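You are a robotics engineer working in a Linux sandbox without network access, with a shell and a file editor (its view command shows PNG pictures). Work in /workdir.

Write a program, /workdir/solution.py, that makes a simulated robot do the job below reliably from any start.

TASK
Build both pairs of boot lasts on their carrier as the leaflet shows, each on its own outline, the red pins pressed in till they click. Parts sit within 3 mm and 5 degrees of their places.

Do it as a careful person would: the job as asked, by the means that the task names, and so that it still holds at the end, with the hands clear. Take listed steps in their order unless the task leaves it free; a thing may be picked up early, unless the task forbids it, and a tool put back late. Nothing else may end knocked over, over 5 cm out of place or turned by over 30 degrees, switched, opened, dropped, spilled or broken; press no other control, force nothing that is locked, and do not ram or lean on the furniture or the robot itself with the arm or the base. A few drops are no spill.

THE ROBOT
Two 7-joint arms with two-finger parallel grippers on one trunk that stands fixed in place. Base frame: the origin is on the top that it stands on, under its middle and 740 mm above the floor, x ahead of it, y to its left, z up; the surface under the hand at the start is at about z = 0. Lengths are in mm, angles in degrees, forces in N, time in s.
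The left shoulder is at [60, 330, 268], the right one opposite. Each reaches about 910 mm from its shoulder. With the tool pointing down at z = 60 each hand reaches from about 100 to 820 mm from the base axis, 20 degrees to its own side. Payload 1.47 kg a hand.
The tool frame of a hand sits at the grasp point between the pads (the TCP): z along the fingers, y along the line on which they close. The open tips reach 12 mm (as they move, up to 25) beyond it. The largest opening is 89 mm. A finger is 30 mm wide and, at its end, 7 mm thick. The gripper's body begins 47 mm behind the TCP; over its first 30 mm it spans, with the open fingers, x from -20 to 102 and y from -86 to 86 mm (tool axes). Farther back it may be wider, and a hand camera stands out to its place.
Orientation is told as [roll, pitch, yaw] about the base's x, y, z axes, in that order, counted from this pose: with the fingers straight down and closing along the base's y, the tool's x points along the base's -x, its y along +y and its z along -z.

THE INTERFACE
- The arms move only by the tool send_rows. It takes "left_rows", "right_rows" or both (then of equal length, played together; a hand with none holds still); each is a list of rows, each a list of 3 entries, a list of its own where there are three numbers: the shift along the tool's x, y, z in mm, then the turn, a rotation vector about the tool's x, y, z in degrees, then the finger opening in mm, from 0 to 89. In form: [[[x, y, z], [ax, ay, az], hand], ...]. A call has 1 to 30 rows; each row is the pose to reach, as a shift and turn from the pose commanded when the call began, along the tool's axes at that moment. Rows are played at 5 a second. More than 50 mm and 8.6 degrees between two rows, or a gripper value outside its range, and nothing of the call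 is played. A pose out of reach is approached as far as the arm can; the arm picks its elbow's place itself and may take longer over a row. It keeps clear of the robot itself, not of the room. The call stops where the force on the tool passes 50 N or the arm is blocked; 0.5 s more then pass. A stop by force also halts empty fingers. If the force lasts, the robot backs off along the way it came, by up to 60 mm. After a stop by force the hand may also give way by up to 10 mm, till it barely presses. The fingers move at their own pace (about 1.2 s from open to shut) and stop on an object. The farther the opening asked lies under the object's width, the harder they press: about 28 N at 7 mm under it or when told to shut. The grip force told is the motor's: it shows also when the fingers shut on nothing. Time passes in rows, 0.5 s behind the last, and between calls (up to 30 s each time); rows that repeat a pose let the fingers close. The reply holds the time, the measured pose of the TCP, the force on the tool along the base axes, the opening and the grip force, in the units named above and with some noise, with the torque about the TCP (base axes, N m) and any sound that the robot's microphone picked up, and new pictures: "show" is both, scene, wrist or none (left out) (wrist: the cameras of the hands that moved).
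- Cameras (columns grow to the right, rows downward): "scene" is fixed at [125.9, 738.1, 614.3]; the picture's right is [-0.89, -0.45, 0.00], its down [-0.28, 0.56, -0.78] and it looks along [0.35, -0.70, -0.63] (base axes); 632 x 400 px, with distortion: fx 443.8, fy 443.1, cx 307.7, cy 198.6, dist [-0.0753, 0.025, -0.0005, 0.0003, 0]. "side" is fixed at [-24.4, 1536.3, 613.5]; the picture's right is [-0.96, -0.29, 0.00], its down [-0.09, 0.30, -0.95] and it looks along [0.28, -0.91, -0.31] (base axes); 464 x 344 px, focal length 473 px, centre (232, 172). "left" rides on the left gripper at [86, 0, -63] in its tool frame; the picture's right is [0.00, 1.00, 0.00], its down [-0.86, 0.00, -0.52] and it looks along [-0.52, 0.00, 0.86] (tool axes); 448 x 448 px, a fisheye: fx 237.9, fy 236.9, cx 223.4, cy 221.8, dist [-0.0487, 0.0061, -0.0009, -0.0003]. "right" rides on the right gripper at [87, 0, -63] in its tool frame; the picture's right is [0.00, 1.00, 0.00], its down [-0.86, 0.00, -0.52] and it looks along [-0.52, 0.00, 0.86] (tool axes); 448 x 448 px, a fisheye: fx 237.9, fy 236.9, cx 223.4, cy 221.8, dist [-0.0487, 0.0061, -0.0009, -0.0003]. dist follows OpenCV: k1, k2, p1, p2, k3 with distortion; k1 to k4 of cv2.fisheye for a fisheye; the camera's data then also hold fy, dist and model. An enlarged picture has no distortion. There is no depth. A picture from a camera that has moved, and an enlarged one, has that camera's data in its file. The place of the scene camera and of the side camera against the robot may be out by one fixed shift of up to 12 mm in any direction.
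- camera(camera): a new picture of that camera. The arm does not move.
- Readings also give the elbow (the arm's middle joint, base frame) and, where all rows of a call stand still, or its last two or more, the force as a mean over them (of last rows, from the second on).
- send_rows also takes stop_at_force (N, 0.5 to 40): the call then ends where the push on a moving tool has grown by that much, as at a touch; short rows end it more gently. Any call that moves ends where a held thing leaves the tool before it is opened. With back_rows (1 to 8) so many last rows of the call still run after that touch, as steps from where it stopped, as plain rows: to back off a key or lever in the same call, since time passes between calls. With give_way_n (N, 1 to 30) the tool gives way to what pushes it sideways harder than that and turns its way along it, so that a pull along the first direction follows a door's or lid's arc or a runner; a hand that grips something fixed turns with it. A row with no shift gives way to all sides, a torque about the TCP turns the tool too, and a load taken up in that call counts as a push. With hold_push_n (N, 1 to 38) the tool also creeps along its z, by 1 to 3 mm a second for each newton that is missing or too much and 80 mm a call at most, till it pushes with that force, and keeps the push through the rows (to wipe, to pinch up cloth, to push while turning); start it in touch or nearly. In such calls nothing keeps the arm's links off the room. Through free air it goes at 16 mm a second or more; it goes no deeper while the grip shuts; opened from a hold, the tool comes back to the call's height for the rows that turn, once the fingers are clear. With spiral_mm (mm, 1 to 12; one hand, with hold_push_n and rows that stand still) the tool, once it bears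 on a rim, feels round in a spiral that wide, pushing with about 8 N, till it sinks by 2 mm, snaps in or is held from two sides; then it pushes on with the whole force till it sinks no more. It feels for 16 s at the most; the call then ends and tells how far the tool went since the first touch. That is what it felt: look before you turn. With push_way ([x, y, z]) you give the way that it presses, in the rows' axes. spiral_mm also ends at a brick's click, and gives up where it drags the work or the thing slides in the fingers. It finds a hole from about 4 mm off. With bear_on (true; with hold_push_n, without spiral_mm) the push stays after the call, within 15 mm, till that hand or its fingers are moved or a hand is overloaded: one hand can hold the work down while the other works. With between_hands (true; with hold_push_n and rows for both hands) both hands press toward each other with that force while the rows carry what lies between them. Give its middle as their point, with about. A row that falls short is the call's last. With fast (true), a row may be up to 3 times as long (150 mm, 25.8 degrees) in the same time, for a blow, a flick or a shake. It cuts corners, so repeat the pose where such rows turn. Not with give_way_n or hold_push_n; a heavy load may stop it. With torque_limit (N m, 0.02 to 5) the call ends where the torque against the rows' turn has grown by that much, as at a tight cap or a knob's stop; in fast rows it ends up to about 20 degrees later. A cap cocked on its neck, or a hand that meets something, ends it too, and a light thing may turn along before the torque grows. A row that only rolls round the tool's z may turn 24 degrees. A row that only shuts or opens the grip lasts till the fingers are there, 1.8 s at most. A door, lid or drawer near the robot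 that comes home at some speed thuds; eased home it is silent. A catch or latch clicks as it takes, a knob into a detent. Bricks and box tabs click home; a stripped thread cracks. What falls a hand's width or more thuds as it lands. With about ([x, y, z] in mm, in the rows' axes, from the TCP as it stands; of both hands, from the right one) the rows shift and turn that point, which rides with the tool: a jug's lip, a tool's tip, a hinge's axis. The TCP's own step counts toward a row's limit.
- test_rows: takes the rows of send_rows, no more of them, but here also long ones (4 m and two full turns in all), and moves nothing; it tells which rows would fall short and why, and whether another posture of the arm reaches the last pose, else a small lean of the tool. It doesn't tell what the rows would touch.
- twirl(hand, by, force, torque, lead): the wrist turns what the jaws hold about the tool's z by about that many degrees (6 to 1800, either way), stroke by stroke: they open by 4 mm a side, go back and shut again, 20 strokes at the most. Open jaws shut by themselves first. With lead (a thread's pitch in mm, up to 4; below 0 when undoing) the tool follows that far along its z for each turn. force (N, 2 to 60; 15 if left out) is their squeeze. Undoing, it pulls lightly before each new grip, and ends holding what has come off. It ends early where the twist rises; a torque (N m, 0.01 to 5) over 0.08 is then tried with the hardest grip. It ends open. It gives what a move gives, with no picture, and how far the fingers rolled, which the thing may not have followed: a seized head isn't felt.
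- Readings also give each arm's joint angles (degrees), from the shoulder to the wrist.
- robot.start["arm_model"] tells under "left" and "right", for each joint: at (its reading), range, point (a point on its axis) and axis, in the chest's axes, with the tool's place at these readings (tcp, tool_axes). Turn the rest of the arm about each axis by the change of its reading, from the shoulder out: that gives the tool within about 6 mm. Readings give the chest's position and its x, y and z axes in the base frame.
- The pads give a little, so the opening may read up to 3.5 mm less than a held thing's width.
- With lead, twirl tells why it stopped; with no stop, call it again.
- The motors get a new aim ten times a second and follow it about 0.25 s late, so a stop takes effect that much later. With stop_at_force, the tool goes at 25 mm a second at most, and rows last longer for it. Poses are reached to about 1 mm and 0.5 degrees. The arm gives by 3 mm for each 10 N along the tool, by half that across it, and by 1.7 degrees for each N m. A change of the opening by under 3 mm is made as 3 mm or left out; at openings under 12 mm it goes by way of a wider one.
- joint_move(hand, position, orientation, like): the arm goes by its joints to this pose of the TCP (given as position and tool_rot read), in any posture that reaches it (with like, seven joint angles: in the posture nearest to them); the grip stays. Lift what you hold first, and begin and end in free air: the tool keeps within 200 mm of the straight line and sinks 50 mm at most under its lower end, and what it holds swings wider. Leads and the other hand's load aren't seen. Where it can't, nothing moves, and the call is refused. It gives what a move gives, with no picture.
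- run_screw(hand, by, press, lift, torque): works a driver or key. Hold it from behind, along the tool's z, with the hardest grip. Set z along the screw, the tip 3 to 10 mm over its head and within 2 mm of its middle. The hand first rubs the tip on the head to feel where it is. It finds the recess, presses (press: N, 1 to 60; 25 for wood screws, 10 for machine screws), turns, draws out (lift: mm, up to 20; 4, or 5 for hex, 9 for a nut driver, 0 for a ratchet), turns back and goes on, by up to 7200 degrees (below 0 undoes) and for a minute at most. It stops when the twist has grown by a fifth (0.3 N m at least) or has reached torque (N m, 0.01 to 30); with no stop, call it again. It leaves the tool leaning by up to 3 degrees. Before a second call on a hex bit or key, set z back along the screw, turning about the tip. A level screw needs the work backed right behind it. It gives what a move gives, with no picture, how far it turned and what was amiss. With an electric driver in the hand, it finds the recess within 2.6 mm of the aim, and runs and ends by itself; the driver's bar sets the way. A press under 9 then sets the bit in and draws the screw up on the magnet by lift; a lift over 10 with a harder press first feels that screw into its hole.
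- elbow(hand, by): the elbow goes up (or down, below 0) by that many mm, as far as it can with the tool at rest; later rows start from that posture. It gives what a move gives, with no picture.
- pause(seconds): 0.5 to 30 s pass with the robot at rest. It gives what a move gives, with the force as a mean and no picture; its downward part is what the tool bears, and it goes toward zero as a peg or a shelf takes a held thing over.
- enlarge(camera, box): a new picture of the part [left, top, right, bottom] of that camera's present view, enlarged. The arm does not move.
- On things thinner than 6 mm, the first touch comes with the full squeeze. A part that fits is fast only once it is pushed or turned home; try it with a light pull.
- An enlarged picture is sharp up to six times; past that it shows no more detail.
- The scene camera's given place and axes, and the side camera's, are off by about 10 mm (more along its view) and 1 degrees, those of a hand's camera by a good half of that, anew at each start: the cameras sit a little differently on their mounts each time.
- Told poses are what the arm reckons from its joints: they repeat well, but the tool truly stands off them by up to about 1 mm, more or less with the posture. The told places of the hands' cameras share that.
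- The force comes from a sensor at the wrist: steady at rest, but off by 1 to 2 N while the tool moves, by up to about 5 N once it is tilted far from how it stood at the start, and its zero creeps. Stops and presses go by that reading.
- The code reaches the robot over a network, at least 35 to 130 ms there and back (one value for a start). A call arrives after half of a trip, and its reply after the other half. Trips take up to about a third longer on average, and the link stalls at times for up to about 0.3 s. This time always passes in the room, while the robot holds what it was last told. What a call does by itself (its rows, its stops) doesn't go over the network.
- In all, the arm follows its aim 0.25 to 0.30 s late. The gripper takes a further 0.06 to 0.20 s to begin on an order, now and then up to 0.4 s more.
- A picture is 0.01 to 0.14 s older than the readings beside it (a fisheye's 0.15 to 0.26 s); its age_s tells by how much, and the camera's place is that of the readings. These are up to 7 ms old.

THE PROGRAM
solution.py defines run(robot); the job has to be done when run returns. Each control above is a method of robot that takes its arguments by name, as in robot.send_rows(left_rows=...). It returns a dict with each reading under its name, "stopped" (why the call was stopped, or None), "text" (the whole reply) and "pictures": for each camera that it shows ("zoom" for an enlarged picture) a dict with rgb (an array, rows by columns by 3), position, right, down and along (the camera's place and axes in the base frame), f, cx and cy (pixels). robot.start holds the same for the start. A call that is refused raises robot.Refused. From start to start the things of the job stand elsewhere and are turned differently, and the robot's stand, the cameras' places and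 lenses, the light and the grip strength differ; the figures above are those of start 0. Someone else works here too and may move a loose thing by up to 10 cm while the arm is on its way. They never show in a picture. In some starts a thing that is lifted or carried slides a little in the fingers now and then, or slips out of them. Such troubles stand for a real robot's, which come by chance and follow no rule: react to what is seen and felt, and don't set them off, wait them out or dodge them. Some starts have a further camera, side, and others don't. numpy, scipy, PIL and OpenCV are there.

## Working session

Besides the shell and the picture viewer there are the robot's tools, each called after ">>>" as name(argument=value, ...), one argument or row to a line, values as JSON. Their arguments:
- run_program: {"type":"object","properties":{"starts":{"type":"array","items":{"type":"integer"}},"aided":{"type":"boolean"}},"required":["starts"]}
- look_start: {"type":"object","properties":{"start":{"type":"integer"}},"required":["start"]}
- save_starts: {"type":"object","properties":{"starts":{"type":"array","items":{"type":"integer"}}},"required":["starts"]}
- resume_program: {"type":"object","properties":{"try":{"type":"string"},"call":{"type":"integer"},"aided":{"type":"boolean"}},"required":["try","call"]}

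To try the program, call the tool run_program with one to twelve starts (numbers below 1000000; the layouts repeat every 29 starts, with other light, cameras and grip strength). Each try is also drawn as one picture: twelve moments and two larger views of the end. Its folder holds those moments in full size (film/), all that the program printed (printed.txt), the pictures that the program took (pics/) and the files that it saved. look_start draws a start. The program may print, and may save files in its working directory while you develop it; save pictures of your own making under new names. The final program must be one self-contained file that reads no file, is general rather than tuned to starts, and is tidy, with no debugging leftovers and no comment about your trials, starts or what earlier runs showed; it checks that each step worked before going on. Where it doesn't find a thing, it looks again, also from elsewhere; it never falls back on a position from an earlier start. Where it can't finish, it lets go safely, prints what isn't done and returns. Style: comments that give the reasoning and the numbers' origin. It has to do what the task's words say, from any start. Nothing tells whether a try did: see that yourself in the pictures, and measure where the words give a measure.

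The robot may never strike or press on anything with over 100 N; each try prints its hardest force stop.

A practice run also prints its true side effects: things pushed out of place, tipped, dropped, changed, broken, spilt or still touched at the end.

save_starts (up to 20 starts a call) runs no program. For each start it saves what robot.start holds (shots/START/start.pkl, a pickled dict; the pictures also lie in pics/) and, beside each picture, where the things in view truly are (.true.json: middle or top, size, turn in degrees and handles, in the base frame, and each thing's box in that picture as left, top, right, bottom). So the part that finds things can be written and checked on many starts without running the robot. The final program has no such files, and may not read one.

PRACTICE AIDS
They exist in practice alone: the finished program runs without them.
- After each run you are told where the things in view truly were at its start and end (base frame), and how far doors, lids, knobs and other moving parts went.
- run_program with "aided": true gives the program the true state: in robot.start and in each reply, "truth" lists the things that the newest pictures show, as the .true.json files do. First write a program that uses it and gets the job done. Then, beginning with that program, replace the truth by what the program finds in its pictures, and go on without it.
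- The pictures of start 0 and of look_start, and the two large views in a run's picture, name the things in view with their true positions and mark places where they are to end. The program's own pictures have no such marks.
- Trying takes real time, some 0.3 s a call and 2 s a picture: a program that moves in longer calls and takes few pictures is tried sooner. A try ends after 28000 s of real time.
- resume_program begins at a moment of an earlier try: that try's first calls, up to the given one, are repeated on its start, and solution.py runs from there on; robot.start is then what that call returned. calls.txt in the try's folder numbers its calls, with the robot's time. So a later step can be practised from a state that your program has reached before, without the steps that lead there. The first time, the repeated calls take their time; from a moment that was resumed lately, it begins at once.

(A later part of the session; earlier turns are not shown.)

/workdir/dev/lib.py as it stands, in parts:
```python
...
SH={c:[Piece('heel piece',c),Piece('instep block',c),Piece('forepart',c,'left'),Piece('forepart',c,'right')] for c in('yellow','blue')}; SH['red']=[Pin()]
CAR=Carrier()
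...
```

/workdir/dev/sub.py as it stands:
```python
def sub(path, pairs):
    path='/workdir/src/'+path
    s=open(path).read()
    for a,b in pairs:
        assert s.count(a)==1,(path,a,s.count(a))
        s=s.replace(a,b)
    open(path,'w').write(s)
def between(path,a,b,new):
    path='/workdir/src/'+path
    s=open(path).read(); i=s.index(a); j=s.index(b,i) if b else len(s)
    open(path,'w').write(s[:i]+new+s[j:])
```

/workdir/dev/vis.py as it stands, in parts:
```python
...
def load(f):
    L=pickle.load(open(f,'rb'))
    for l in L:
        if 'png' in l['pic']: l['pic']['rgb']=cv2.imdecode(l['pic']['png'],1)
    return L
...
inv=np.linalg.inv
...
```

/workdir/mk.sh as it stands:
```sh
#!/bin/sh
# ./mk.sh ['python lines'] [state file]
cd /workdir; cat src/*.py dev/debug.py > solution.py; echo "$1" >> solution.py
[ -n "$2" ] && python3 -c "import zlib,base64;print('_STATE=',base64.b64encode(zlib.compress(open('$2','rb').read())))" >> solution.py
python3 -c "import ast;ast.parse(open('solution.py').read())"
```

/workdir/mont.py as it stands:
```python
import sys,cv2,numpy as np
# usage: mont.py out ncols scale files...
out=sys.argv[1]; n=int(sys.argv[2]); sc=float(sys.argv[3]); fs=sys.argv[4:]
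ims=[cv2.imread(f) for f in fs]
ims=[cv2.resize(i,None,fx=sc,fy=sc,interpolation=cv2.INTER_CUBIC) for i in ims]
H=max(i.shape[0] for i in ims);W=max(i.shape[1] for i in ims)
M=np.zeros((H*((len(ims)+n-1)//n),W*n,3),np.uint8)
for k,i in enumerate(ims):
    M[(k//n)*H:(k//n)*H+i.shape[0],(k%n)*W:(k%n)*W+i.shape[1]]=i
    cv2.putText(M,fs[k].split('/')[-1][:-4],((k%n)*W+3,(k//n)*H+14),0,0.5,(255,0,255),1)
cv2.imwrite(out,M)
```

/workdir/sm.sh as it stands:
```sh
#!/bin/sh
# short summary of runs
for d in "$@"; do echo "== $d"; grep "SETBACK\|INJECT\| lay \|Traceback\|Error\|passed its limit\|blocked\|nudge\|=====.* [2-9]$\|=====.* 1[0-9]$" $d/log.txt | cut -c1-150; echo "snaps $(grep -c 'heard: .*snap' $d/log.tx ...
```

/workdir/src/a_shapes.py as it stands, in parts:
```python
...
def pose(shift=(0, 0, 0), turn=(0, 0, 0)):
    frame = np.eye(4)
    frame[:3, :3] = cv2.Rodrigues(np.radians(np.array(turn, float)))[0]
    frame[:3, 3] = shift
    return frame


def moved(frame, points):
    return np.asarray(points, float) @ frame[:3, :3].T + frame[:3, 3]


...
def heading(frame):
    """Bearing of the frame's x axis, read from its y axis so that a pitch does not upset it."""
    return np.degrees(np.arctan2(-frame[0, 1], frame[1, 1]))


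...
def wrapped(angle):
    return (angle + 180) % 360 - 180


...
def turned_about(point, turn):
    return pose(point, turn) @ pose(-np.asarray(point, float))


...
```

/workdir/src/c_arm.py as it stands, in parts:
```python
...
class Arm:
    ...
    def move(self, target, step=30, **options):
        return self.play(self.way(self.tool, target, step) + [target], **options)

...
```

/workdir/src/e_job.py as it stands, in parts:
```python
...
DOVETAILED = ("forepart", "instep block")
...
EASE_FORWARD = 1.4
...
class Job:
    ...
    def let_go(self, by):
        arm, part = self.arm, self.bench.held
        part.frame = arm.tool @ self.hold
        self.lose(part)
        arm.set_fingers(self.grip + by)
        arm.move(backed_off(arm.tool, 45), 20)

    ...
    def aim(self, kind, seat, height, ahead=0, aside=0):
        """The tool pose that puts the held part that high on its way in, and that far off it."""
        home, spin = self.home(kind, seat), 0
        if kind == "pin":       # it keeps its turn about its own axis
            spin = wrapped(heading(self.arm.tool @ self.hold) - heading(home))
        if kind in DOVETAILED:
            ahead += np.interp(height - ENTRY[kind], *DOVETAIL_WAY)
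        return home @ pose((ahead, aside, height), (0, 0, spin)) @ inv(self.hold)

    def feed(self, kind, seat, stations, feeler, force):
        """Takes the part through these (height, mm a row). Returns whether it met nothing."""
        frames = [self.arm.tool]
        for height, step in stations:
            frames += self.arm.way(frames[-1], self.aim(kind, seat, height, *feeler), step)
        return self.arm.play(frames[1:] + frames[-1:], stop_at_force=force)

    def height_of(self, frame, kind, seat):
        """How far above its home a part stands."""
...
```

>>> run_program(
  starts=[329,1142,1667,1581,1495,220,569,309],
)

```text
start 329: the program ran to its end; ended at 881 s after 485 calls; force stops 0; side effects: none; picture: runs/037_start329/film.png
truly, at the start (base frame, mm): last carrier middle [386.0, 26.0, 14.0], turned -92.0 degrees; yellow heel piece middle [497.0, 347.0, 42.0], turned 1.0 degrees; yellow left forepart middle [243.0, -215.0, 25.0], turned -2.0 degrees; yellow instep block middle [392.0, 247.0, 27.0], turned 1.0 degrees; yellow heel piece middle [469.0, -231.0, 42.0], turned -7.0 degrees; yellow right forepart middle [270.0, 360.0, 25.0], turned -4.0 degrees; yellow instep block middle [360.0, -330.0, 27.0], turned -7.0 degrees; blue heel piece middle [489.0, 243.0, 42.0], turned -1.0 degrees; blue left forepart middle [242.0, -323.0, 26.0], turned -4.0 degrees; blue instep block middle [396.0, 353.0, 27.0], turned -1.0 degrees; blue heel piece middle [458.0, -335.0, 42.0], turned -8.0 degrees; blue right forepart middle [273.0, 254.0, 26.0], turned -5.0 degrees; blue instep block middle [369.0, -224.0, 27.0], turned -8.0 degrees; red lock pin middle [353.0, 302.0, 28.0], turned 88.0 degrees; red lock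 pin middle [443.0, 299.0, 28.0], turned 88.0 degrees; red lock pin middle [323.0, -274.0, 28.0], turned 85.0 degrees
truly, at the end (base frame, mm): last carrier middle [386.0, 26.0, 14.0], turned -92.0 degrees; yellow heel piece middle [348.0, 148.0, 49.0], turned -2.0 degrees; yellow left forepart middle [417.0, 143.0, 32.0], turned -2.0 degrees; yellow instep block middle [392.0, 146.0, 64.0], turned -2.0 degrees; yellow heel piece middle [344.0, 67.0, 49.0], turned -3.0 degrees; yellow right forepart middle [414.0, 66.0, 32.0], turned -2.0 degrees; yellow instep block middle [388.0, 65.0, 64.0], turned -3.0 degrees; blue heel piece middle [338.0, -13.0, 49.0], turned -3.0 degrees; blue left forepart middle [417.0, -19.0, 34.0], turned -3.0 degrees; blue instep block middle [382.0, -95.0, 64.0], turned -2.0 degrees; blue heel piece middle [334.0, -92.0, 49.0], turned -2.0 degrees; blue right forepart middle [414.0, -94.0, 34.0], turned -2.0 degrees; blue instep block middle [385.0, -15.0, 64.0], turned -3.0 degrees; red lock pin middle [397.0, 65.0, 52.0], turned 84.0 degrees; red lock pin middle [400.0, 146.0, 53.0], turned 55.0 degrees; red lock pin middle [390.0, -95.0, 52.0], turned 83.0 degrees
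real 1148 calls 485 sim 881.4

start 1142: the program ran to its end; ended at 834 s after 451 calls; force stops 0; side effects: none; picture: runs/037_start1142/film.png
truly, at the start (base frame, mm): last carrier middle [389.0, -43.0, 14.0], turned -90.0 degrees; yellow heel piece middle [484.0, 282.0, 42.0], turned 3.0 degrees; yellow left forepart middle [251.0, -287.0, 25.0], turned 5.0 degrees; yellow instep block middle [384.0, 178.0, 27.0], turned 3.0 degrees; yellow heel piece middle [478.0, -277.0, 42.0], turned 0.0 degrees; yellow right forepart middle [257.0, 285.0, 25.0], turned -2.0 degrees; yellow instep block middle [380.0, -388.0, 27.0], turned 0.0 degrees; blue heel piece middle [482.0, 178.0, 42.0], turned 1.0 degrees; blue left forepart middle [262.0, -394.0, 26.0], turned 3.0 degrees; blue instep block middle [383.0, 284.0, 27.0], turned 1.0 degrees; blue heel piece middle [478.0, -382.0, 42.0], turned -1.0 degrees; blue right forepart middle [265.0, 179.0, 26.0], turned -3.0 degrees; blue instep block middle [377.0, -282.0, 27.0], turned -1.0 degrees; red lock pin middle [342.0, 231.0, 28.0], turned 90.0 degrees; red lock pin middle [432.0, 232.0, 28.0], turned 90.0 degrees; red lock pin middle [337.0, -336.0, 28.0], turned 92.0 degrees
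truly, at the end (base frame, mm): last carrier middle [388.0, -43.0, 14.0], turned -90.0 degrees; yellow heel piece middle [345.0, 77.0, 49.0], turned 1.0 degrees; yellow left forepart middle [415.0, 75.0, 32.0], turned -1.0 degrees; yellow instep block middle [389.0, 77.0, 64.0], turned 0.0 degrees; yellow heel piece middle [345.0, -3.0, 49.0], turned 0.0 degrees; yellow right forepart middle [414.0, -2.0, 32.0], turned 0.0 degrees; yellow instep block middle [389.0, -4.0, 64.0], turned 0.0 degrees; blue heel piece middle [343.0, -164.0, 49.0], turned 0.0 degrees; blue left forepart middle [422.0, -85.0, 34.0], turned 1.0 degrees; blue instep block middle [390.0, -164.0, 64.0], turned 0.0 degrees; blue heel piece middle [342.0, -84.0, 49.0], turned 1.0 degrees; blue right forepart middle [422.0, -162.0, 34.0], turned 0.0 degrees; blue instep block middle [389.0, -83.0, 64.0], turned 1.0 degrees; red lock pin middle [398.0, -164.0, 52.0], turned 90.0 degrees; red lock pin middle [398.0, 77.0, 52.0], turned 31.0 degrees; red lock pin middle [398.0, -83.0, 53.0], turned 91.0 degrees
real 1069 calls 451 sim 833.7

start 1667: the program ran to its end; ended at 826 s after 440 calls; force stops 0; side effects: none; picture: runs/037_start1667/film.png
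truly, at the start (base frame, mm): last carrier middle [340.0, 5.0, 14.0], turned 170.0 degrees; yellow heel piece middle [502.0, 338.0, 42.0], turned 8.0 degrees; yellow left forepart middle [253.0, -235.0, 25.0], turned 8.0 degrees; yellow instep block middle [410.0, 227.0, 27.0], turned 8.0 degrees; yellow heel piece middle [478.0, -211.0, 42.0], turned 3.0 degrees; yellow right forepart middle [275.0, 323.0, 25.0], turned 3.0 degrees; yellow instep block middle [388.0, -328.0, 27.0], turned 3.0 degrees; blue heel piece middle [507.0, 234.0, 42.0], turned 6.0 degrees; blue left forepart middle [271.0, -341.0, 26.0], turned 6.0 degrees; blue instep block middle [401.0, 333.0, 27.0], turned 6.0 degrees; blue heel piece middle [486.0, -316.0, 42.0], turned 2.0 degrees; blue right forepart middle [291.0, 218.0, 26.0], turned 2.0 degrees; blue instep block middle [378.0, -222.0, 27.0], turned 2.0 degrees; red lock pin middle [364.0, 277.0, 28.0], turned 95.0 degrees; red lock pin middle [454.0, 284.0, 28.0], turned 95.0 degrees; red lock pin middle [342.0, -279.0, 28.0], turned 95.0 degrees
truly, at the end (base frame, mm): last carrier middle [340.0, 5.0, 14.0], turned 170.0 degrees; yellow heel piece middle [387.0, 41.0, 49.0], turned -100.0 degrees; yellow left forepart middle [451.0, -42.0, 32.0], turned -101.0 degrees; yellow instep block middle [457.0, -17.0, 64.0], turned -101.0 degrees; yellow heel piece middle [466.0, 26.0, 49.0], turned -101.0 degrees; yellow right forepart middle [376.0, -28.0, 32.0], turned -100.0 degrees; yellow instep block middle [379.0, -3.0, 64.0], turned -100.0 degrees; blue heel piece middle [309.0, 57.0, 49.0], turned -99.0 degrees; blue left forepart middle [294.0, -21.0, 34.0], turned -99.0 degrees; blue instep block middle [221.0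, 25.0, 64.0], turned -101.0 degrees; blue heel piece middle [230.0, 72.0, 49.0], turned -100.0 degrees; blue right forepart middle [217.0, -7.0, 34.0], turned -100.0 degrees; blue instep block middle [302.0, 11.0, 64.0], turned -99.0 degrees; red lock pin middle [377.0, -11.0, 53.0], turned -5.0 degrees; red lock pin middle [456.0, -25.0, 52.0], turned -67.0 degrees; red lock pin middle [219.0, 17.0, 52.0], turned -5.0 degrees
real 1087 calls 440 sim 826.3

start 1581: the program ran to its end; ended at 776 s after 435 calls; force stops 0; side effects: none; picture: runs/037_start1581/film.png
truly, at the start (base frame, mm): last carrier middle [395.0, -33.0, 14.0], turned -100.0 degrees; yellow heel piece middle [547.0, 271.0, 42.0], turned -7.0 degrees; yellow left forepart middle [228.0, -230.0, 25.0], turned -7.0 degrees; yellow instep block middle [430.0, 186.0, 27.0], turned -7.0 degrees; yellow heel piece middle [452.0, -266.0, 42.0], turned -12.0 degrees; yellow right forepart middle [324.0, 314.0, 25.0], turned -12.0 degrees; yellow instep block middle [335.0, -355.0, 27.0], turned -12.0 degrees; blue heel piece middle [526.0, 169.0, 42.0], turned -9.0 degrees; blue left forepart middle [218.0, -336.0, 26.0], turned -9.0 degrees; blue instep block middle [448.0, 291.0, 27.0], turned -9.0 degrees; blue heel piece middle [431.0, -369.0, 42.0], turned -13.0 degrees; blue right forepart middle [312.0, 208.0, 26.0], turned -13.0 degrees; blue instep block middle [353.0, -250.0, 27.0], turned -13.0 degrees; red lock pin middle [398.0, 246.0, 28.0], turned 80.0 degrees; red lock pin middle [487.0, 230.0, 28.0], turned 80.0 degrees; red lock pin middle [303.0, -296.0, 28.0], turned 80.0 degrees
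truly, at the end (base frame, mm): last carrier middle [395.0, -33.0, 14.0], turned -100.0 degrees; yellow heel piece middle [373.0, 93.0, 49.0], turned -10.0 degrees; yellow left forepart middle [441.0, 81.0, 32.0], turned -10.0 degrees; yellow instep block middle [416.0, 87.0, 64.0], turned -10.0 degrees; yellow heel piece middle [359.0, 14.0, 49.0], turned -10.0 degrees; yellow right forepart middle [429.0, 4.0, 32.0], turned -9.0 degrees; yellow instep block middle [404.0, 6.0, 64.0], turned -9.0 degrees; blue heel piece middle [328.0, -143.0, 49.0], turned -10.0 degrees; blue left forepart middle [421.0, -81.0, 34.0], turned -10.0 degrees; blue instep block middle [375.0, -151.0, 64.0], turned -10.0 degrees; blue heel piece middle [342.0, -64.0, 49.0], turned -11.0 degrees; blue right forepart middle [407.0, -155.0, 34.0], turned -10.0 degrees; blue instep block middle [389.0, -73.0, 64.0], turned -10.0 degrees; red lock pin middle [412.0, 5.0, 52.0], turned 37.0 degrees; red lock pin middle [425.0, 85.0, 52.0], turned -19.0 degrees; red lock pin middle [383.0, -153.0, 52.0], turned 69.0 degrees
real 1041 calls 435 sim 776.2

start 1495: the program ran to its end; ended at 801 s after 440 calls; force stops 0; side effects: none; picture: runs/037_start1495/film.png
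truly, at the start (base frame, mm): last carrier middle [408.0, 19.0, 14.0], turned -80.0 degrees; yellow heel piece middle [440.0, 365.0, 42.0], turned 15.0 degrees; yellow left forepart middle [318.0, -258.0, 25.0], turned 14.0 degrees; yellow instep block middle [362.0, 243.0, 27.0], turned 15.0 degrees; yellow heel piece middle [540.0, -211.0, 42.0], turned 9.0 degrees; yellow right forepart middle [217.0, 323.0, 25.0], turned 10.0 degrees; yellow instep block middle [462.0, -336.0, 27.0], turned 9.0 degrees; blue heel piece middle [458.0, 262.0, 42.0], turned 13.0 degrees; blue left forepart middle [347.0, -361.0, 26.0], turned 12.0 degrees; blue instep block middle [341.0, 347.0, 27.0], turned 13.0 degrees; blue heel piece middle [558.0, -315.0, 42.0], turned 8.0 degrees; blue right forepart middle [245.0, 220.0, 26.0], turned 9.0 degrees; blue instep block middle [442.0, -232.0, 27.0], turned 8.0 degrees; red lock pin middle [311.0, 287.0, 28.0], turned 102.0 degrees; red lock pin middle [399.0, 305.0, 28.0], turned 102.0 degrees; red lock pin middle [411.0, -293.0, 28.0], turned 101.0 degrees
truly, at the end (base frame, mm): last carrier middle [408.0, 19.0, 14.0], turned -80.0 degrees; yellow heel piece middle [345.0, 130.0, 49.0], turned 9.0 degrees; yellow left forepart middle [414.0, 139.0, 32.0], turned 9.0 degrees; yellow instep block middle [388.0, 136.0, 64.0], turned 9.0 degrees; yellow heel piece middle [359.0, 51.0, 49.0], turned 11.0 degrees; yellow right forepart middle [427.0, 66.0, 32.0], turned 11.0 degrees; yellow instep block middle [402.0, 59.0, 64.0], turned 11.0 degrees; blue heel piece middle [382.0, -108.0, 49.0], turned 10.0 degrees; blue left forepart middle [448.0, -17.0, 34.0], turned 10.0 degrees; blue instep block middle [429.0,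 -99.0, 64.0], turned 10.0 degrees; blue heel piece middle [369.0, -29.0, 49.0], turned 10.0 degrees; blue right forepart middle [461.0, -91.0, 34.0], turned 10.0 degrees; blue instep block middle [415.0, -20.0, 64.0], turned 10.0 degrees; red lock pin middle [411.0, 61.0, 52.0], turned 113.0 degrees; red lock pin middle [397.0, 138.0, 52.0], turned 111.0 degrees; red lock pin middle [437.0, -98.0, 52.0], turned 141.0 degrees
real 1127 calls 440 sim 800.6

start 220: the program ran to its end; ended at 862 s after 471 calls; force stops 0; side effects: none; picture: runs/037_start220/film.png
truly, at the start (base frame, mm): last carrier middle [323.0, -34.0, 14.0], turned -163.0 degrees; yellow heel piece middle [546.0, 263.0, 42.0], turned -4.0 degrees; yellow left forepart middle [249.0, -253.0, 25.0], turned -6.0 degrees; yellow instep block middle [433.0, 172.0, 27.0], turned -4.0 degrees; yellow heel piece middle [473.0, -286.0, 42.0], turned -11.0 degrees; yellow right forepart middle [321.0, 294.0, 25.0], turned -9.0 degrees; yellow instep block middle [357.0, -376.0, 27.0], turned -11.0 degrees; blue heel piece middle [530.0, 159.0, 42.0], turned -6.0 degrees; blue left forepart middle [240.0, -360.0, 26.0], turned -8.0 degrees; blue instep block middle [446.0, 278.0, 27.0], turned -6.0 degrees; blue heel piece middle [454.0, -389.0, 42.0], turned -12.0 degrees; blue right forepart middle [315.0, 188.0, 26.0], turned -10.0 degrees; blue instep block middle [374.0, -272.0, 27.0], turned -12.0 degrees; red lock pin middle [399.0, 230.0, 28.0], turned 83.0 degrees; red lock pin middle [488.0, 219.0, 28.0], turned 83.0 degrees; red lock pin middle [324.0, -318.0, 28.0], turned 81.0 degrees
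truly, at the end (base frame, mm): last carrier middle [323.0, -34.0, 14.0], turned -163.0 degrees; yellow heel piece middle [349.0, 19.0, 49.0], turned -72.0 degrees; yellow left forepart middle [444.0, -25.0, 32.0], turned -74.0 degrees; yellow instep block middle [437.0, -1.0, 64.0], turned -74.0 degrees; yellow heel piece middle [425.0, 42.0, 49.0], turned -74.0 degrees; yellow right forepart middle [372.0, -47.0, 32.0], turned -73.0 degrees; yellow instep block middle [363.0, -23.0, 64.0], turned -72.0 degrees; blue heel piece middle [272.0, -1.0, 49.0], turned -73.0 degrees; blue left forepart middle [292.0, -78.0, 34.0], turned -73.0 degrees; blue instep block middle [207.0, -69.0, 64.0], turned -73.0 degrees; blue heel piece middle [194.0, -24.0, 49.0], turned -73.0 degrees; blue right forepart middle [219.0, -100.0, 34.0], turned -73.0 degrees; blue instep block middle [285.0, -46.0, 64.0], turned -73.0 degrees; red lock pin middle [365.0, -31.0, 52.0], turned -20.0 degrees; red lock pin middle [440.0, -9.0, 52.0], turned -82.0 degrees; red lock pin middle [210.0, -78.0, 52.0], turned 5.0 degrees
real 1180 calls 471 sim 862.0

start 569: the program ran to its end; ended at 792 s after 425 calls; force stops 0; side effects: none; picture: runs/037_start569/film.png
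truly, at the start (base frame, mm): last carrier middle [401.0, -5.0, 14.0], turned -94.0 degrees; yellow heel piece middle [520.0, 313.0, 42.0], turned -1.0 degrees; yellow left forepart middle [238.0, -222.0, 25.0], turned -3.0 degrees; yellow instep block middle [412.0, 216.0, 27.0], turned -1.0 degrees; yellow heel piece middle [464.0, -244.0, 42.0], turned -8.0 degrees; yellow right forepart middle [294.0, 332.0, 25.0], turned -6.0 degrees; yellow instep block middle [353.0, -340.0, 27.0], turned -8.0 degrees; blue heel piece middle [510.0, 209.0, 42.0], turned -3.0 degrees; blue left forepart middle [235.0, -329.0, 26.0], turned -5.0 degrees; blue instep block middle [419.0, 322.0, 27.0], turned -3.0 degrees; blue heel piece middle [450.0, -348.0, 42.0], turned -9.0 degrees; blue right forepart middle [293.0, 226.0, 26.0], turned -7.0 degrees; blue instep block middle [364.0, -234.0, 27.0], turned -9.0 degrees; red lock pin middle [375.0, 272.0, 28.0], turned 86.0 degrees; red lock pin middle [464.0, 266.0, 28.0], turned 86.0 degrees; red lock pin middle [317.0, -283.0, 28.0], turned 84.0 degrees
truly, at the end (base frame, mm): last carrier middle [401.0, -5.0, 14.0], turned -94.0 degrees; yellow heel piece middle [365.0, 118.0, 49.0], turned -4.0 degrees; yellow left forepart middle [435.0, 112.0, 32.0], turned -4.0 degrees; yellow instep block middle [410.0, 115.0, 64.0], turned -4.0 degrees; yellow heel piece middle [360.0, 38.0, 49.0], turned -3.0 degrees; yellow right forepart middle [430.0, 36.0, 32.0], turned -4.0 degrees; yellow instep block middle [405.0, 36.0, 64.0], turned -4.0 degrees; blue heel piece middle [346.0, -122.0, 49.0], turned -3.0 degrees; blue left forepart middle [431.0, -49.0, 34.0], turned -3.0 degrees; blue instep block middle [393.0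, -124.0, 64.0], turned -3.0 degrees; blue heel piece middle [351.0, -42.0, 49.0], turned -4.0 degrees; blue right forepart middle [426.0, -125.0, 34.0], turned -4.0 degrees; blue instep block middle [399.0, -46.0, 64.0], turned -3.0 degrees; red lock pin middle [413.0, 35.0, 52.0], turned 83.0 degrees; red lock pin middle [418.0, 114.0, 52.0], turned -8.0 degrees; red lock pin middle [402.0, -125.0, 53.0], turned 80.0 degrees
real 1035 calls 425 sim 792.0

start 309: the program ran to its end; ended at 767 s after 428 calls; force stops 0; side effects: none; picture: runs/037_start309/film.png
truly, at the start (base frame, mm): last carrier middle [404.0, -20.0, 14.0], turned -96.0 degrees; yellow heel piece middle [532.0, 295.0, 42.0], turned -3.0 degrees; yellow left forepart middle [253.0, -229.0, 25.0], turned -3.0 degrees; yellow instep block middle [421.0, 201.0, 27.0], turned -3.0 degrees; yellow heel piece middle [479.0, -248.0, 42.0], turned -8.0 degrees; yellow right forepart middle [306.0, 320.0, 25.0], turned -8.0 degrees; yellow instep block middle [368.0, -345.0, 27.0], turned -8.0 degrees; blue heel piece middle [518.0, 191.0, 42.0], turned -5.0 degrees; blue left forepart middle [251.0, -336.0, 26.0], turned -5.0 degrees; blue instep block middle [431.0, 307.0, 27.0], turned -5.0 degrees; blue heel piece middle [466.0, -352.0, 42.0], turned -9.0 degrees; blue right forepart middle [303.0, 214.0, 26.0], turned -9.0 degrees; blue instep block middle [379.0, -240.0, 27.0], turned -9.0 degrees; red lock pin middle [385.0, 259.0, 28.0], turned 84.0 degrees; red lock pin middle [475.0, 250.0, 28.0], turned 84.0 degrees; red lock pin middle [332.0, -289.0, 28.0], turned 84.0 degrees
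truly, at the end (base frame, mm): last carrier middle [404.0, -20.0, 14.0], turned -96.0 degrees; yellow heel piece middle [372.0, 104.0, 49.0], turned -6.0 degrees; yellow left forepart middle [442.0, 96.0, 32.0], turned -6.0 degrees; yellow instep block middle [416.0, 100.0, 64.0], turned -6.0 degrees; yellow heel piece middle [364.0, 25.0, 49.0], turned -6.0 degrees; yellow right forepart middle [434.0, 20.0, 32.0], turned -5.0 degrees; yellow instep block middle [409.0, 20.0, 64.0], turned -6.0 degrees; blue heel piece middle [346.0, -134.0, 49.0], turned -5.0 degrees; blue left forepart middle [433.0, -64.0, 34.0], turned -5.0 degrees; blue instep block middle [393.0, -139.0, 64.0], turned -6.0 degrees; blue heel piece middle [353.0, -55.0, 49.0], turned -5.0 degrees; blue right forepart middle [425.0, -140.0, 34.0], turned -6.0 degrees; blue instep block middle [400.0, -59.0, 64.0], turned -5.0 degrees; red lock pin middle [417.0, 20.0, 53.0], turned 79.0 degrees; red lock pin middle [425.0, 99.0, 52.0], turned -10.0 degrees; red lock pin middle [401.0, -140.0, 52.0], turned 80.0 degrees
real 1030 calls 428 sim 766.8
```

```bash
cd /workdir && cp solution.py /tmp/good2.py && ./sm.sh runs/037_* ; grep -h "heard" runs/037_*/log.txt | sed 's/.*heard/heard/' | cut -c1-60 | sort | uniq -c | sort -rn | head; grep -h " seated " runs/037_*/log.txt | python3 -c "
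import sys,re,numpy as np
A=[[float(x) for x in re.findall(r'-?\d+\.?\d*',l)] for l in sys.stdin]
A=np.array([a[2:9] for a in A if len(a)==10]); np.set_printoptions(precision=1,suppress=True); print(len(A),A.min(0),A.max(0),A.std(0))"
```

```text
== runs/037_start1142
303  566.3 SETBACK build the part slipped out of the fingers
303  566.3 ===== ('instep block', 3) blue instep block 2
358  666.2 SETBACK build the part is not where it was
358  666.2 ===== ('pin', 1) red pin 2
snaps 4 in 16 sunk 16
== runs/037_start1495
151  258.6 SETBACK build the part is not where it was
151  258.6 ===== ('forepart', 0) yellow left forepart 2
snaps 4 in 16 sunk 16
== runs/037_start1581
369  667.1 SETBACK build the part is not where it was
369  667.1 ===== ('pin', 2) red pin 2
snaps 4 in 16 sunk 16
== runs/037_start1667
snaps 4 in 16 sunk 16
== runs/037_start220
 64   97.5 SETBACK build the part slipped out of the fingers
 64   97.5 ===== ('heel piece', 0) yellow heel piece 2
snaps 4 in 19 sunk 16
== runs/037_start309
snaps 4 in 16 sunk 16
== runs/037_start329
 92  150.0 SETBACK build the part slipped out of the fingers
 92  150.0 ===== ('heel piece', 1) yellow heel piece 2
114  184.8 lay 7.73 [182.5  24.5  49.9]r[-179.5   25.6  150.4] part [202.6  12.7  -0. ]r[  0.   17.5 -30. ]
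118  199.2 ===== ('heel piece', 1) yellow heel piece 3
239  430.9 SETBACK build the part slipped out of the fingers
239  430.9 ===== ('forepart', 2) blue left forepart 2
snaps 4 in 16 sunk 19
== runs/037_start569
snaps 4 in 16 sunk 17
     32 heard: snap
160 [ 0.8 -2.  -0.8 -1.1 -1.3 -4.4 -0.7] [ 1.   1.7  1.3 12.4  2.   3.3  0.8] [0.  0.7 0.4 3.5 0.5 1.  0.2]
```

View /workdir/runs/037_start329/film.png

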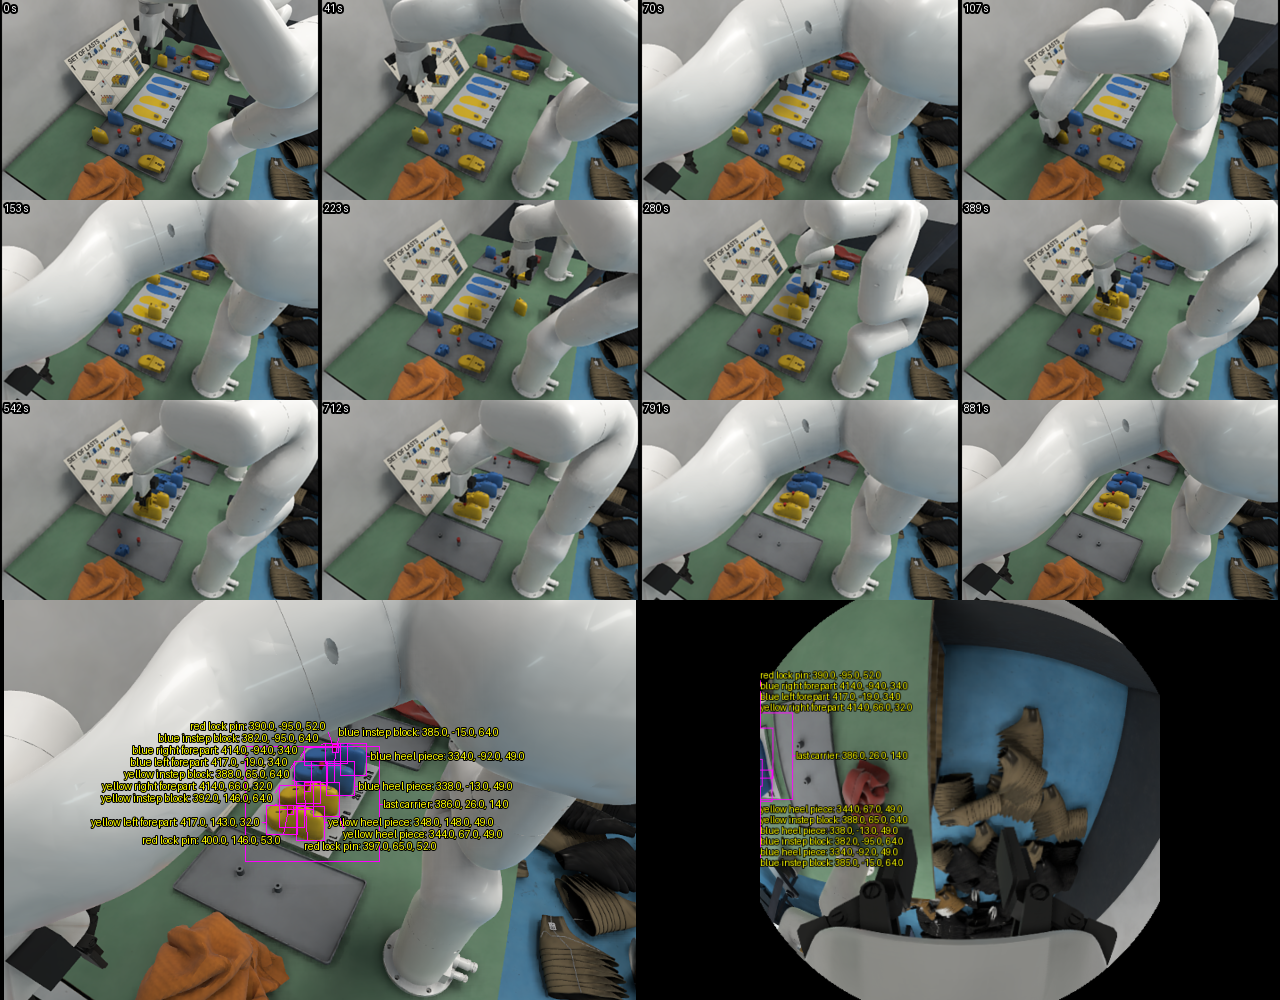

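```bash
cd /workdir/dev && cat > acc.py <<'EOF'
from lib import *
# carrier x,y,yaw; 4 heels x,y; foreparts YL,YR,BL,BR x,y,yaw
def acc(rows):
    F=[SH['yellow'][2],SH['yellow'][3],SH['blue'][2],SH['blue'][3]]; H=[SH['yellow'][0]]*2+[SH['blue'][0]]*2
    for r in rows:
        r=np.array(r,float); c=pose((r[0],r[1],0),(0,0,r[2])); hs=np.c_[r[3:11].reshape(4,2),np.zeros(4)]
        nom=np.array([moved(s,h.centre) for s,h in zip(CAR.seats,H)]); hs=hs[np.argsort(moved(inv(c),hs)[:,0])]
        v=least_squares(lambda v:np.r_[(moved(c@pose((v[0],v[1],0),(0,0,v[2])),nom)-hs)[:,:2].ravel()/.45,v/.29],np.zeros(3)).x
        c=c@pose((v[0],v[1],0),(0,0,v[2])); o=[]
        for s,f,p in zip(CAR.seats,F,r[11:].reshape(4,3)):
            o.append(np.r_[(moved(inv(c@s),(p[0],p[1],0))-f.centre)[:2],wrapped(p[2]-heading(c@s))].round(1))
        print(*o)
if __name__=='__main__':
  acc([[386,26,-92,348,148,344,67,338,-13,334,-92,417,143,-2,414,66,-2,417,-19,-3,414,-94,-2],
[388,-43,-90,345,77,345,-3,343,-164,342,-84,415,75,-1,414,-2,0,422,-85,1,422,-162,0],
[340,5,170,387,41,466,26,309,57,230,72,451,-42,-101,376,-28,-100,294,-21,-99,217,-7,-100],
[395,-33,-100,373,93,359,14,328,-143,342,-64,441,81,-10,429,4,-9,421,-81,-10,407,-155,-10],
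[408,19,-80,345,130,359,51,382,-108,369,-29,414,139,9,427,66,11,448,-17,10,461,-91,10],
[323,-34,-163,349,19,425,42,272,-1,194,-24,444,-25,-74,372,-47,-73,292,-78,-73,219,-100,-73],
[401,-5,-94,365,118,360,38,346,-122,351,-42,435,112,-4,430,36,-4,431,-49,-3,426,-125,-4],
[404,-20,-96,372,104,364,25,346,-134,353,-55,442,96,-6,434,20,-5,433,-64,-5,425,-140,-6]])
EOF
python3 acc.py
```

```text
[-0.1  0.   0.4] [ 0.2 -0.1  0.4] [-0.1 -1.4 -0.6] [ 0.1 -0.5  0.4]
[ 0.9 -0.3 -1.2] [-0.4 -0.4 -0.2] [0.4 0.1 0.8] [ 0.1 -0.9 -0.2]
[ 0.3 -0.9 -0.8] [-0.2 -0.3  0.2] [0.6 1.3 1.2] [ 0.4 -1.   0.2]
[-0.6  1.8  0.1] [1.  0.8 1.1] [ 1.2 -0.8  0.1] [ 0.3 -0.1  0.1]
[-0.1 -0.9 -0.7] [0.5 1.9 1.3] [0.4 0.1 0.3] [0.8 0.9 0.3]
[ 0.1  0.1 -0.7] [0.4 1.7 0.3] [ 0.2 -0.3  0.3] [ 0.2 -0.6  0.3]
[ 0.3  0.6 -0.1] [ 0.4  1.4 -0.1] [0.3 0.2 0.9] [ 0.5  0.  -0.1]
[ 0.6  0.4 -0.3] [0.1 0.9 0.7] [0.6 0.8 0.7] [ 0.1  0.3 -0.3]
```

```bash
cd /workdir/dev && cat > /tmp/y.py <<'EOF'
import sys; sys.path.insert(0,'/workdir/dev')
from lib import *
R=[]
for d in sorted(glob.glob('/workdir/runs/'+sys.argv[1]+'_*')):
    S=[pickle.load(open(f,'rb')) for f in sorted(glob.glob(d+'/s[0-9]*.pkl'),key=lambda f:int(re.findall(r's(\d+).pkl',f)[0]))]
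    for seat in range(3):
        row=[]
        for after,what in(('heel piece','heel piece'),('forepart','heel piece'),('forepart','forepart'),('instep block','heel piece'),('instep block','instep block'),('pin','instep block')):
            s=next(s for s in S if (after,seat) in s['built'])
            e=inv(s['car']@CAR.seats[seat])@s['built'][what,seat][1]
            row+=[heading(e)]
        R.append(row)
R=np.array(R); print(R.mean(0),R.std(0),abs(R).max(0)); print(np.corrcoef(R.T))
EOF
python3 /tmp/y.py 037; grep -h " in \[\| sunk \|=====" ../runs/037_start220/log.txt | cut -c1-110 | awk '/=====/{if(n>2)print b; b=$0; n=0; next}{b=b"\n"$0; n++}END{if(n>2)print b}'; for s in 329 569; do grep -h " in \[\| sunk \|=====" ../runs/037_start$s/log.txt | cut -c1-110 | awk '/=====/{if(n>2)print b; b=$0; n=0; next}{b=b"\n"$0; n++}END{if(n>2)print b}'; done
```

```text
[ 0.04 -0.03  0.02  0.   -0.    0.13] [0.32 0.26 0.38 0.69 0.76 0.72] [0.83 0.56 0.85 1.94 1.87 2.1 ]
[[1.   0.68 0.42 0.18 0.15 0.08]
 [0.68 1.   0.73 0.36 0.29 0.21]
 [0.42 0.73 1.   0.36 0.24 0.32]
 [0.18 0.36 0.36 1.   0.92 0.86]
 [0.15 0.29 0.24 0.92 1.   0.92]
 [0.08 0.21 0.32 0.86 0.92 1.  ]]
218  389.5 ===== ('forepart', 3) blue right forepart 1
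234  421.4 in [-2.3  0.8 74.5]r[ 1.2 10.4  0.1] [ 0.7 -0.9 -0.4]
242  435.4 in [-0.   0.3 66.4]r[-0.1 -0.2 -0.3] [ 0.7 -2.7 -0.7]
243  442.1 sunk [0.4 0.3 0.5]r[ 0.2 -0.2 -0.1] [ 1.7 -2.9 -0.4]
426  786.9 ===== ('pin', 3) red pin 1
439  810.6 in [-0.6  1.  29.9]r[0.3 0.2 0.9] [ 0.1 -0.1  0.1]
447  820.6 in [-0.3  0.7 29.6]r[ 0.2 -0.   0.7] [ 0.2 -0.3  0.1]
455  831.7 in [ 1.5 -0.  23.6]r[0.  0.1 1.5] [ 0.1  0.  -0.2]
456  834.9 sunk [0.4 0.1 9.2]r[0.  0.  1.5] [ 0.  -0.4 -0.4]
346  629.8 ===== ('instep block', 3) blue instep block 1
362  661.6 in [ 0.2 -0.1 36.2]r[ 0.2 -0.2  0.3] [-0.9 -0.2  0.1]
363  664.9 sunk [-0.9 -0.3 10.5]r[ 0.  0. -0.] [1.2 0.3 0.2]
364  669.3 sunk [-0.6 -0.1  0.7]r[-0.1 -0.2 -0. ] [ 2.7 -0.3  0.5]
425  770.4 ===== ('pin', 2) red pin 1
439  797.8 in [-0.2  0.2 23.8]r[ 0.2 -0.1  1.5] [-0.4  0.3  0.1]
440  800.7 sunk [ 0.3  0.4 13. ]r[-0.4  0.2  1.5] [-0.8  0.3  0.6]
441  803.1 sunk [ 0.6 -1.  13.3]r[ 0.2 -0.2  1.6] [-0.8  0.5  0.6]
442  806.5 sunk [-0.7  0.4  5.9]r[-0.   0.1  1.5] [ 0.7  0.1 -0.2]
367  683.3 ===== ('pin', 2) red pin 1
381  711.4 in [ 0.2  0.1 24.3]r[-0.1 -0.1  1.1] [ 0.1  0.2 -0.3]
382  714.4 sunk [ 0.2 -0.2 13.1]r[-0.1 -0.1  1.1] [-0.2  0.2  0.5]
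383  717.9 sunk [0.8 1.2 5.9]r[0.4 0.1 1.1] [0.2 0.4 0.3]
```

```bash
cd /workdir/dev && cat > e1.py <<'EOF'
from sub import *
sub('e_job.py',[('''                if kind in DOVETAILED:
                    arm.move(self.aim(kind, seat, height, EASE_FORWARD))
                break
        self.let_go(8)
''','''                if kind in DOVETAILED:
                    self.square_up(kind, seat, height)
                break
        self.let_go(8)

    def square_up(self, kind, seat, height):
        """Lines the part up with its outline; the heel piece has 2 degrees of play on its peg."""
        home = self.home(kind, seat)
        askew = wrapped(heading(home) - heading(self.home("heel piece", seat)))
        self.arm.move(turned_about(home[:3, 3], (0, 0, -askew))
                      @ self.aim(kind, seat, height, EASE_FORWARD))
''')])
EOF
python3 e1.py; awk '$1>=426 && $1<=456' ../runs/037_start220/log.txt | grep -v "   J " | cut -c1-170; cd ..; python3 mont.py /tmp/m.png 4 0.6 runs/037_start220/o43[3-9]* runs/037_start220/o44[0-7]*
```

```text
426  786.9    fit red pin 1.00 [-0.8 -0.2  0.8]r[0.4 0.5 0. ]
426  786.9 seated 1.00 [-0.8 -0.2  0.8]r[0.4 0.5 0. ] 3
426  786.9 ===== ('pin', 3) red pin 1
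426  786.9 grasp 51.29 right [ 325.1 -316.5    5. ]r[0. 0. 0.] tool [ 336.1 -316.5   66. ]r[180.   0.   0.] hold [-11.  -0.  61.]r[-180.    0.    0.] 13.79
429  792.5    fit red pin 1.00 [ 1.   2.7 -1.5]r[0.1 0.3 0. ]
431  797.3    fit red pin 1.00 [ 0.  -0.4 -0.1]r[0.  0.2 0. ]
432  799.4 gripped 13.79 14.10
434  804.2    fit red pin 1.00 [ 0.6 -0.2  0.3]r[-0.7 -0.3  0.5]
434  804.2 hold [-10.7  -0.4 -61.1]r[-0.3 -0.4  0.2] 14.10 1.00
435  804.2    fit blue instep block 0.96 [-0.6  0.4 -0.7]r[-0.3  0.1  0.5]
437  806.2    fit red pin 1.00 [-0.1 -0.   0. ]r[-0.   0.1  0.6]
437  806.2 hold [-10.8  -0.4 -61. ]r[-0.4 -0.3  0.8] 14.10 1.00
438  810.6    STOP stopped in row 19 (right hand): the force on the tool changed by as much as was asked; the
439  810.6    fit red pin 1.00 [-1.  -0.   0.2]r[-0.   1.8  0.6]
439  810.6 hold [-11.7  -0.5 -60.9]r[-0.4  1.4  1.4] 14.10 1.00
439  810.6 in [-0.6  1.  29.9]r[0.3 0.2 0.9] [ 0.1 -0.1  0.1]
442  814.4    fit red pin 1.00 [ 0.1  0.  -0. ]r[ 0.1 -0.2  0.6]
442  814.4 hold [-10.6  -0.4 -61. ]r[-0.3 -0.5  1.4] 14.10 1.00
443  814.4    fit blue instep block 0.94 [ 0.2  0.2 -0.2]r[-0.2 -0.1  0.1]
445  816.4    fit red pin 0.99 [0.1 0.  0. ]r[-0.  -0.2  0.6]
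445  816.4 hold [-10.5  -0.4 -61. ]r[-0.4 -0.7  2. ] 14.10 0.99
446  820.6    STOP stopped in row 18 (right hand): the force on the tool changed by as much as was asked; the
447  820.6    fit red pin 1.00 [-1.1 -0.   0.1]r[-0.   1.8  0.6]
447  820.6 hold [-11.6  -0.4 -60.9]r[-0.4  1.1  2.5] 14.10 1.00
447  820.6 in [-0.3  0.7 29.6]r[ 0.2 -0.   0.7] [ 0.2 -0.3  0.1]
450  824.4    fit red pin 1.00 [-0.1  0.  -0. ]r[0.  0.1 0.6]
450  824.4 hold [-10.6  -0.4 -61.1]r[-0.3 -0.6  2.6] 14.10 1.00
451  824.4    fit blue instep block 0.94 [-0.2 -0.1 -0. ]r[-0.   0.  -0.1]
453  826.4    fit red pin 1.00 [0.1 0.  0.1]r[-0.   0.1  0.6]
453  826.4 hold [-10.5  -0.4 -61. ]r[-0.4 -0.6  3.2] 14.10 1.00
455  831.7    fit red pin 1.00 [-1.9  0.1  0.3]r[0.2 3.3 0.7]
455  831.7 hold [-12.4  -0.4 -60.7]r[-0.2  2.8  3.9] 14.10 1.00
455  831.7 in [ 1.5 -0.  23.6]r[0.  0.1 1.5] [ 0.1  0.  -0.2]
456  834.9    STOP stopped in row 12 (right hand): the force on the tool changed by as much as was asked; the
456  834.9 sunk [0.4 0.1 9.2]r[0.  0.  1.5] [ 0.  -0.4 -0.4]
```

View /tmp/m.png

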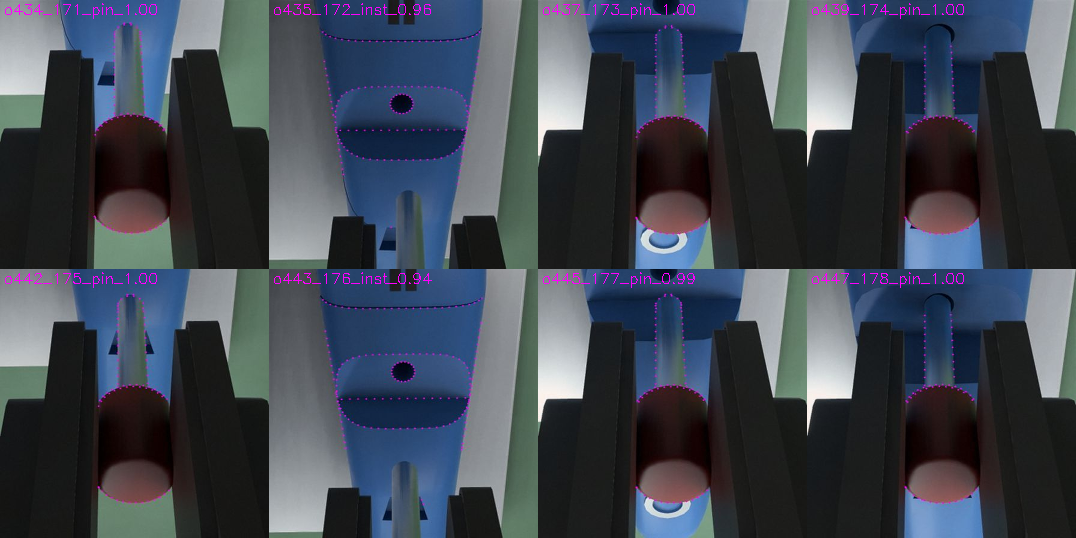

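```bash
cd /workdir && ./mk.sh && echo ok
```

```text
ok
```

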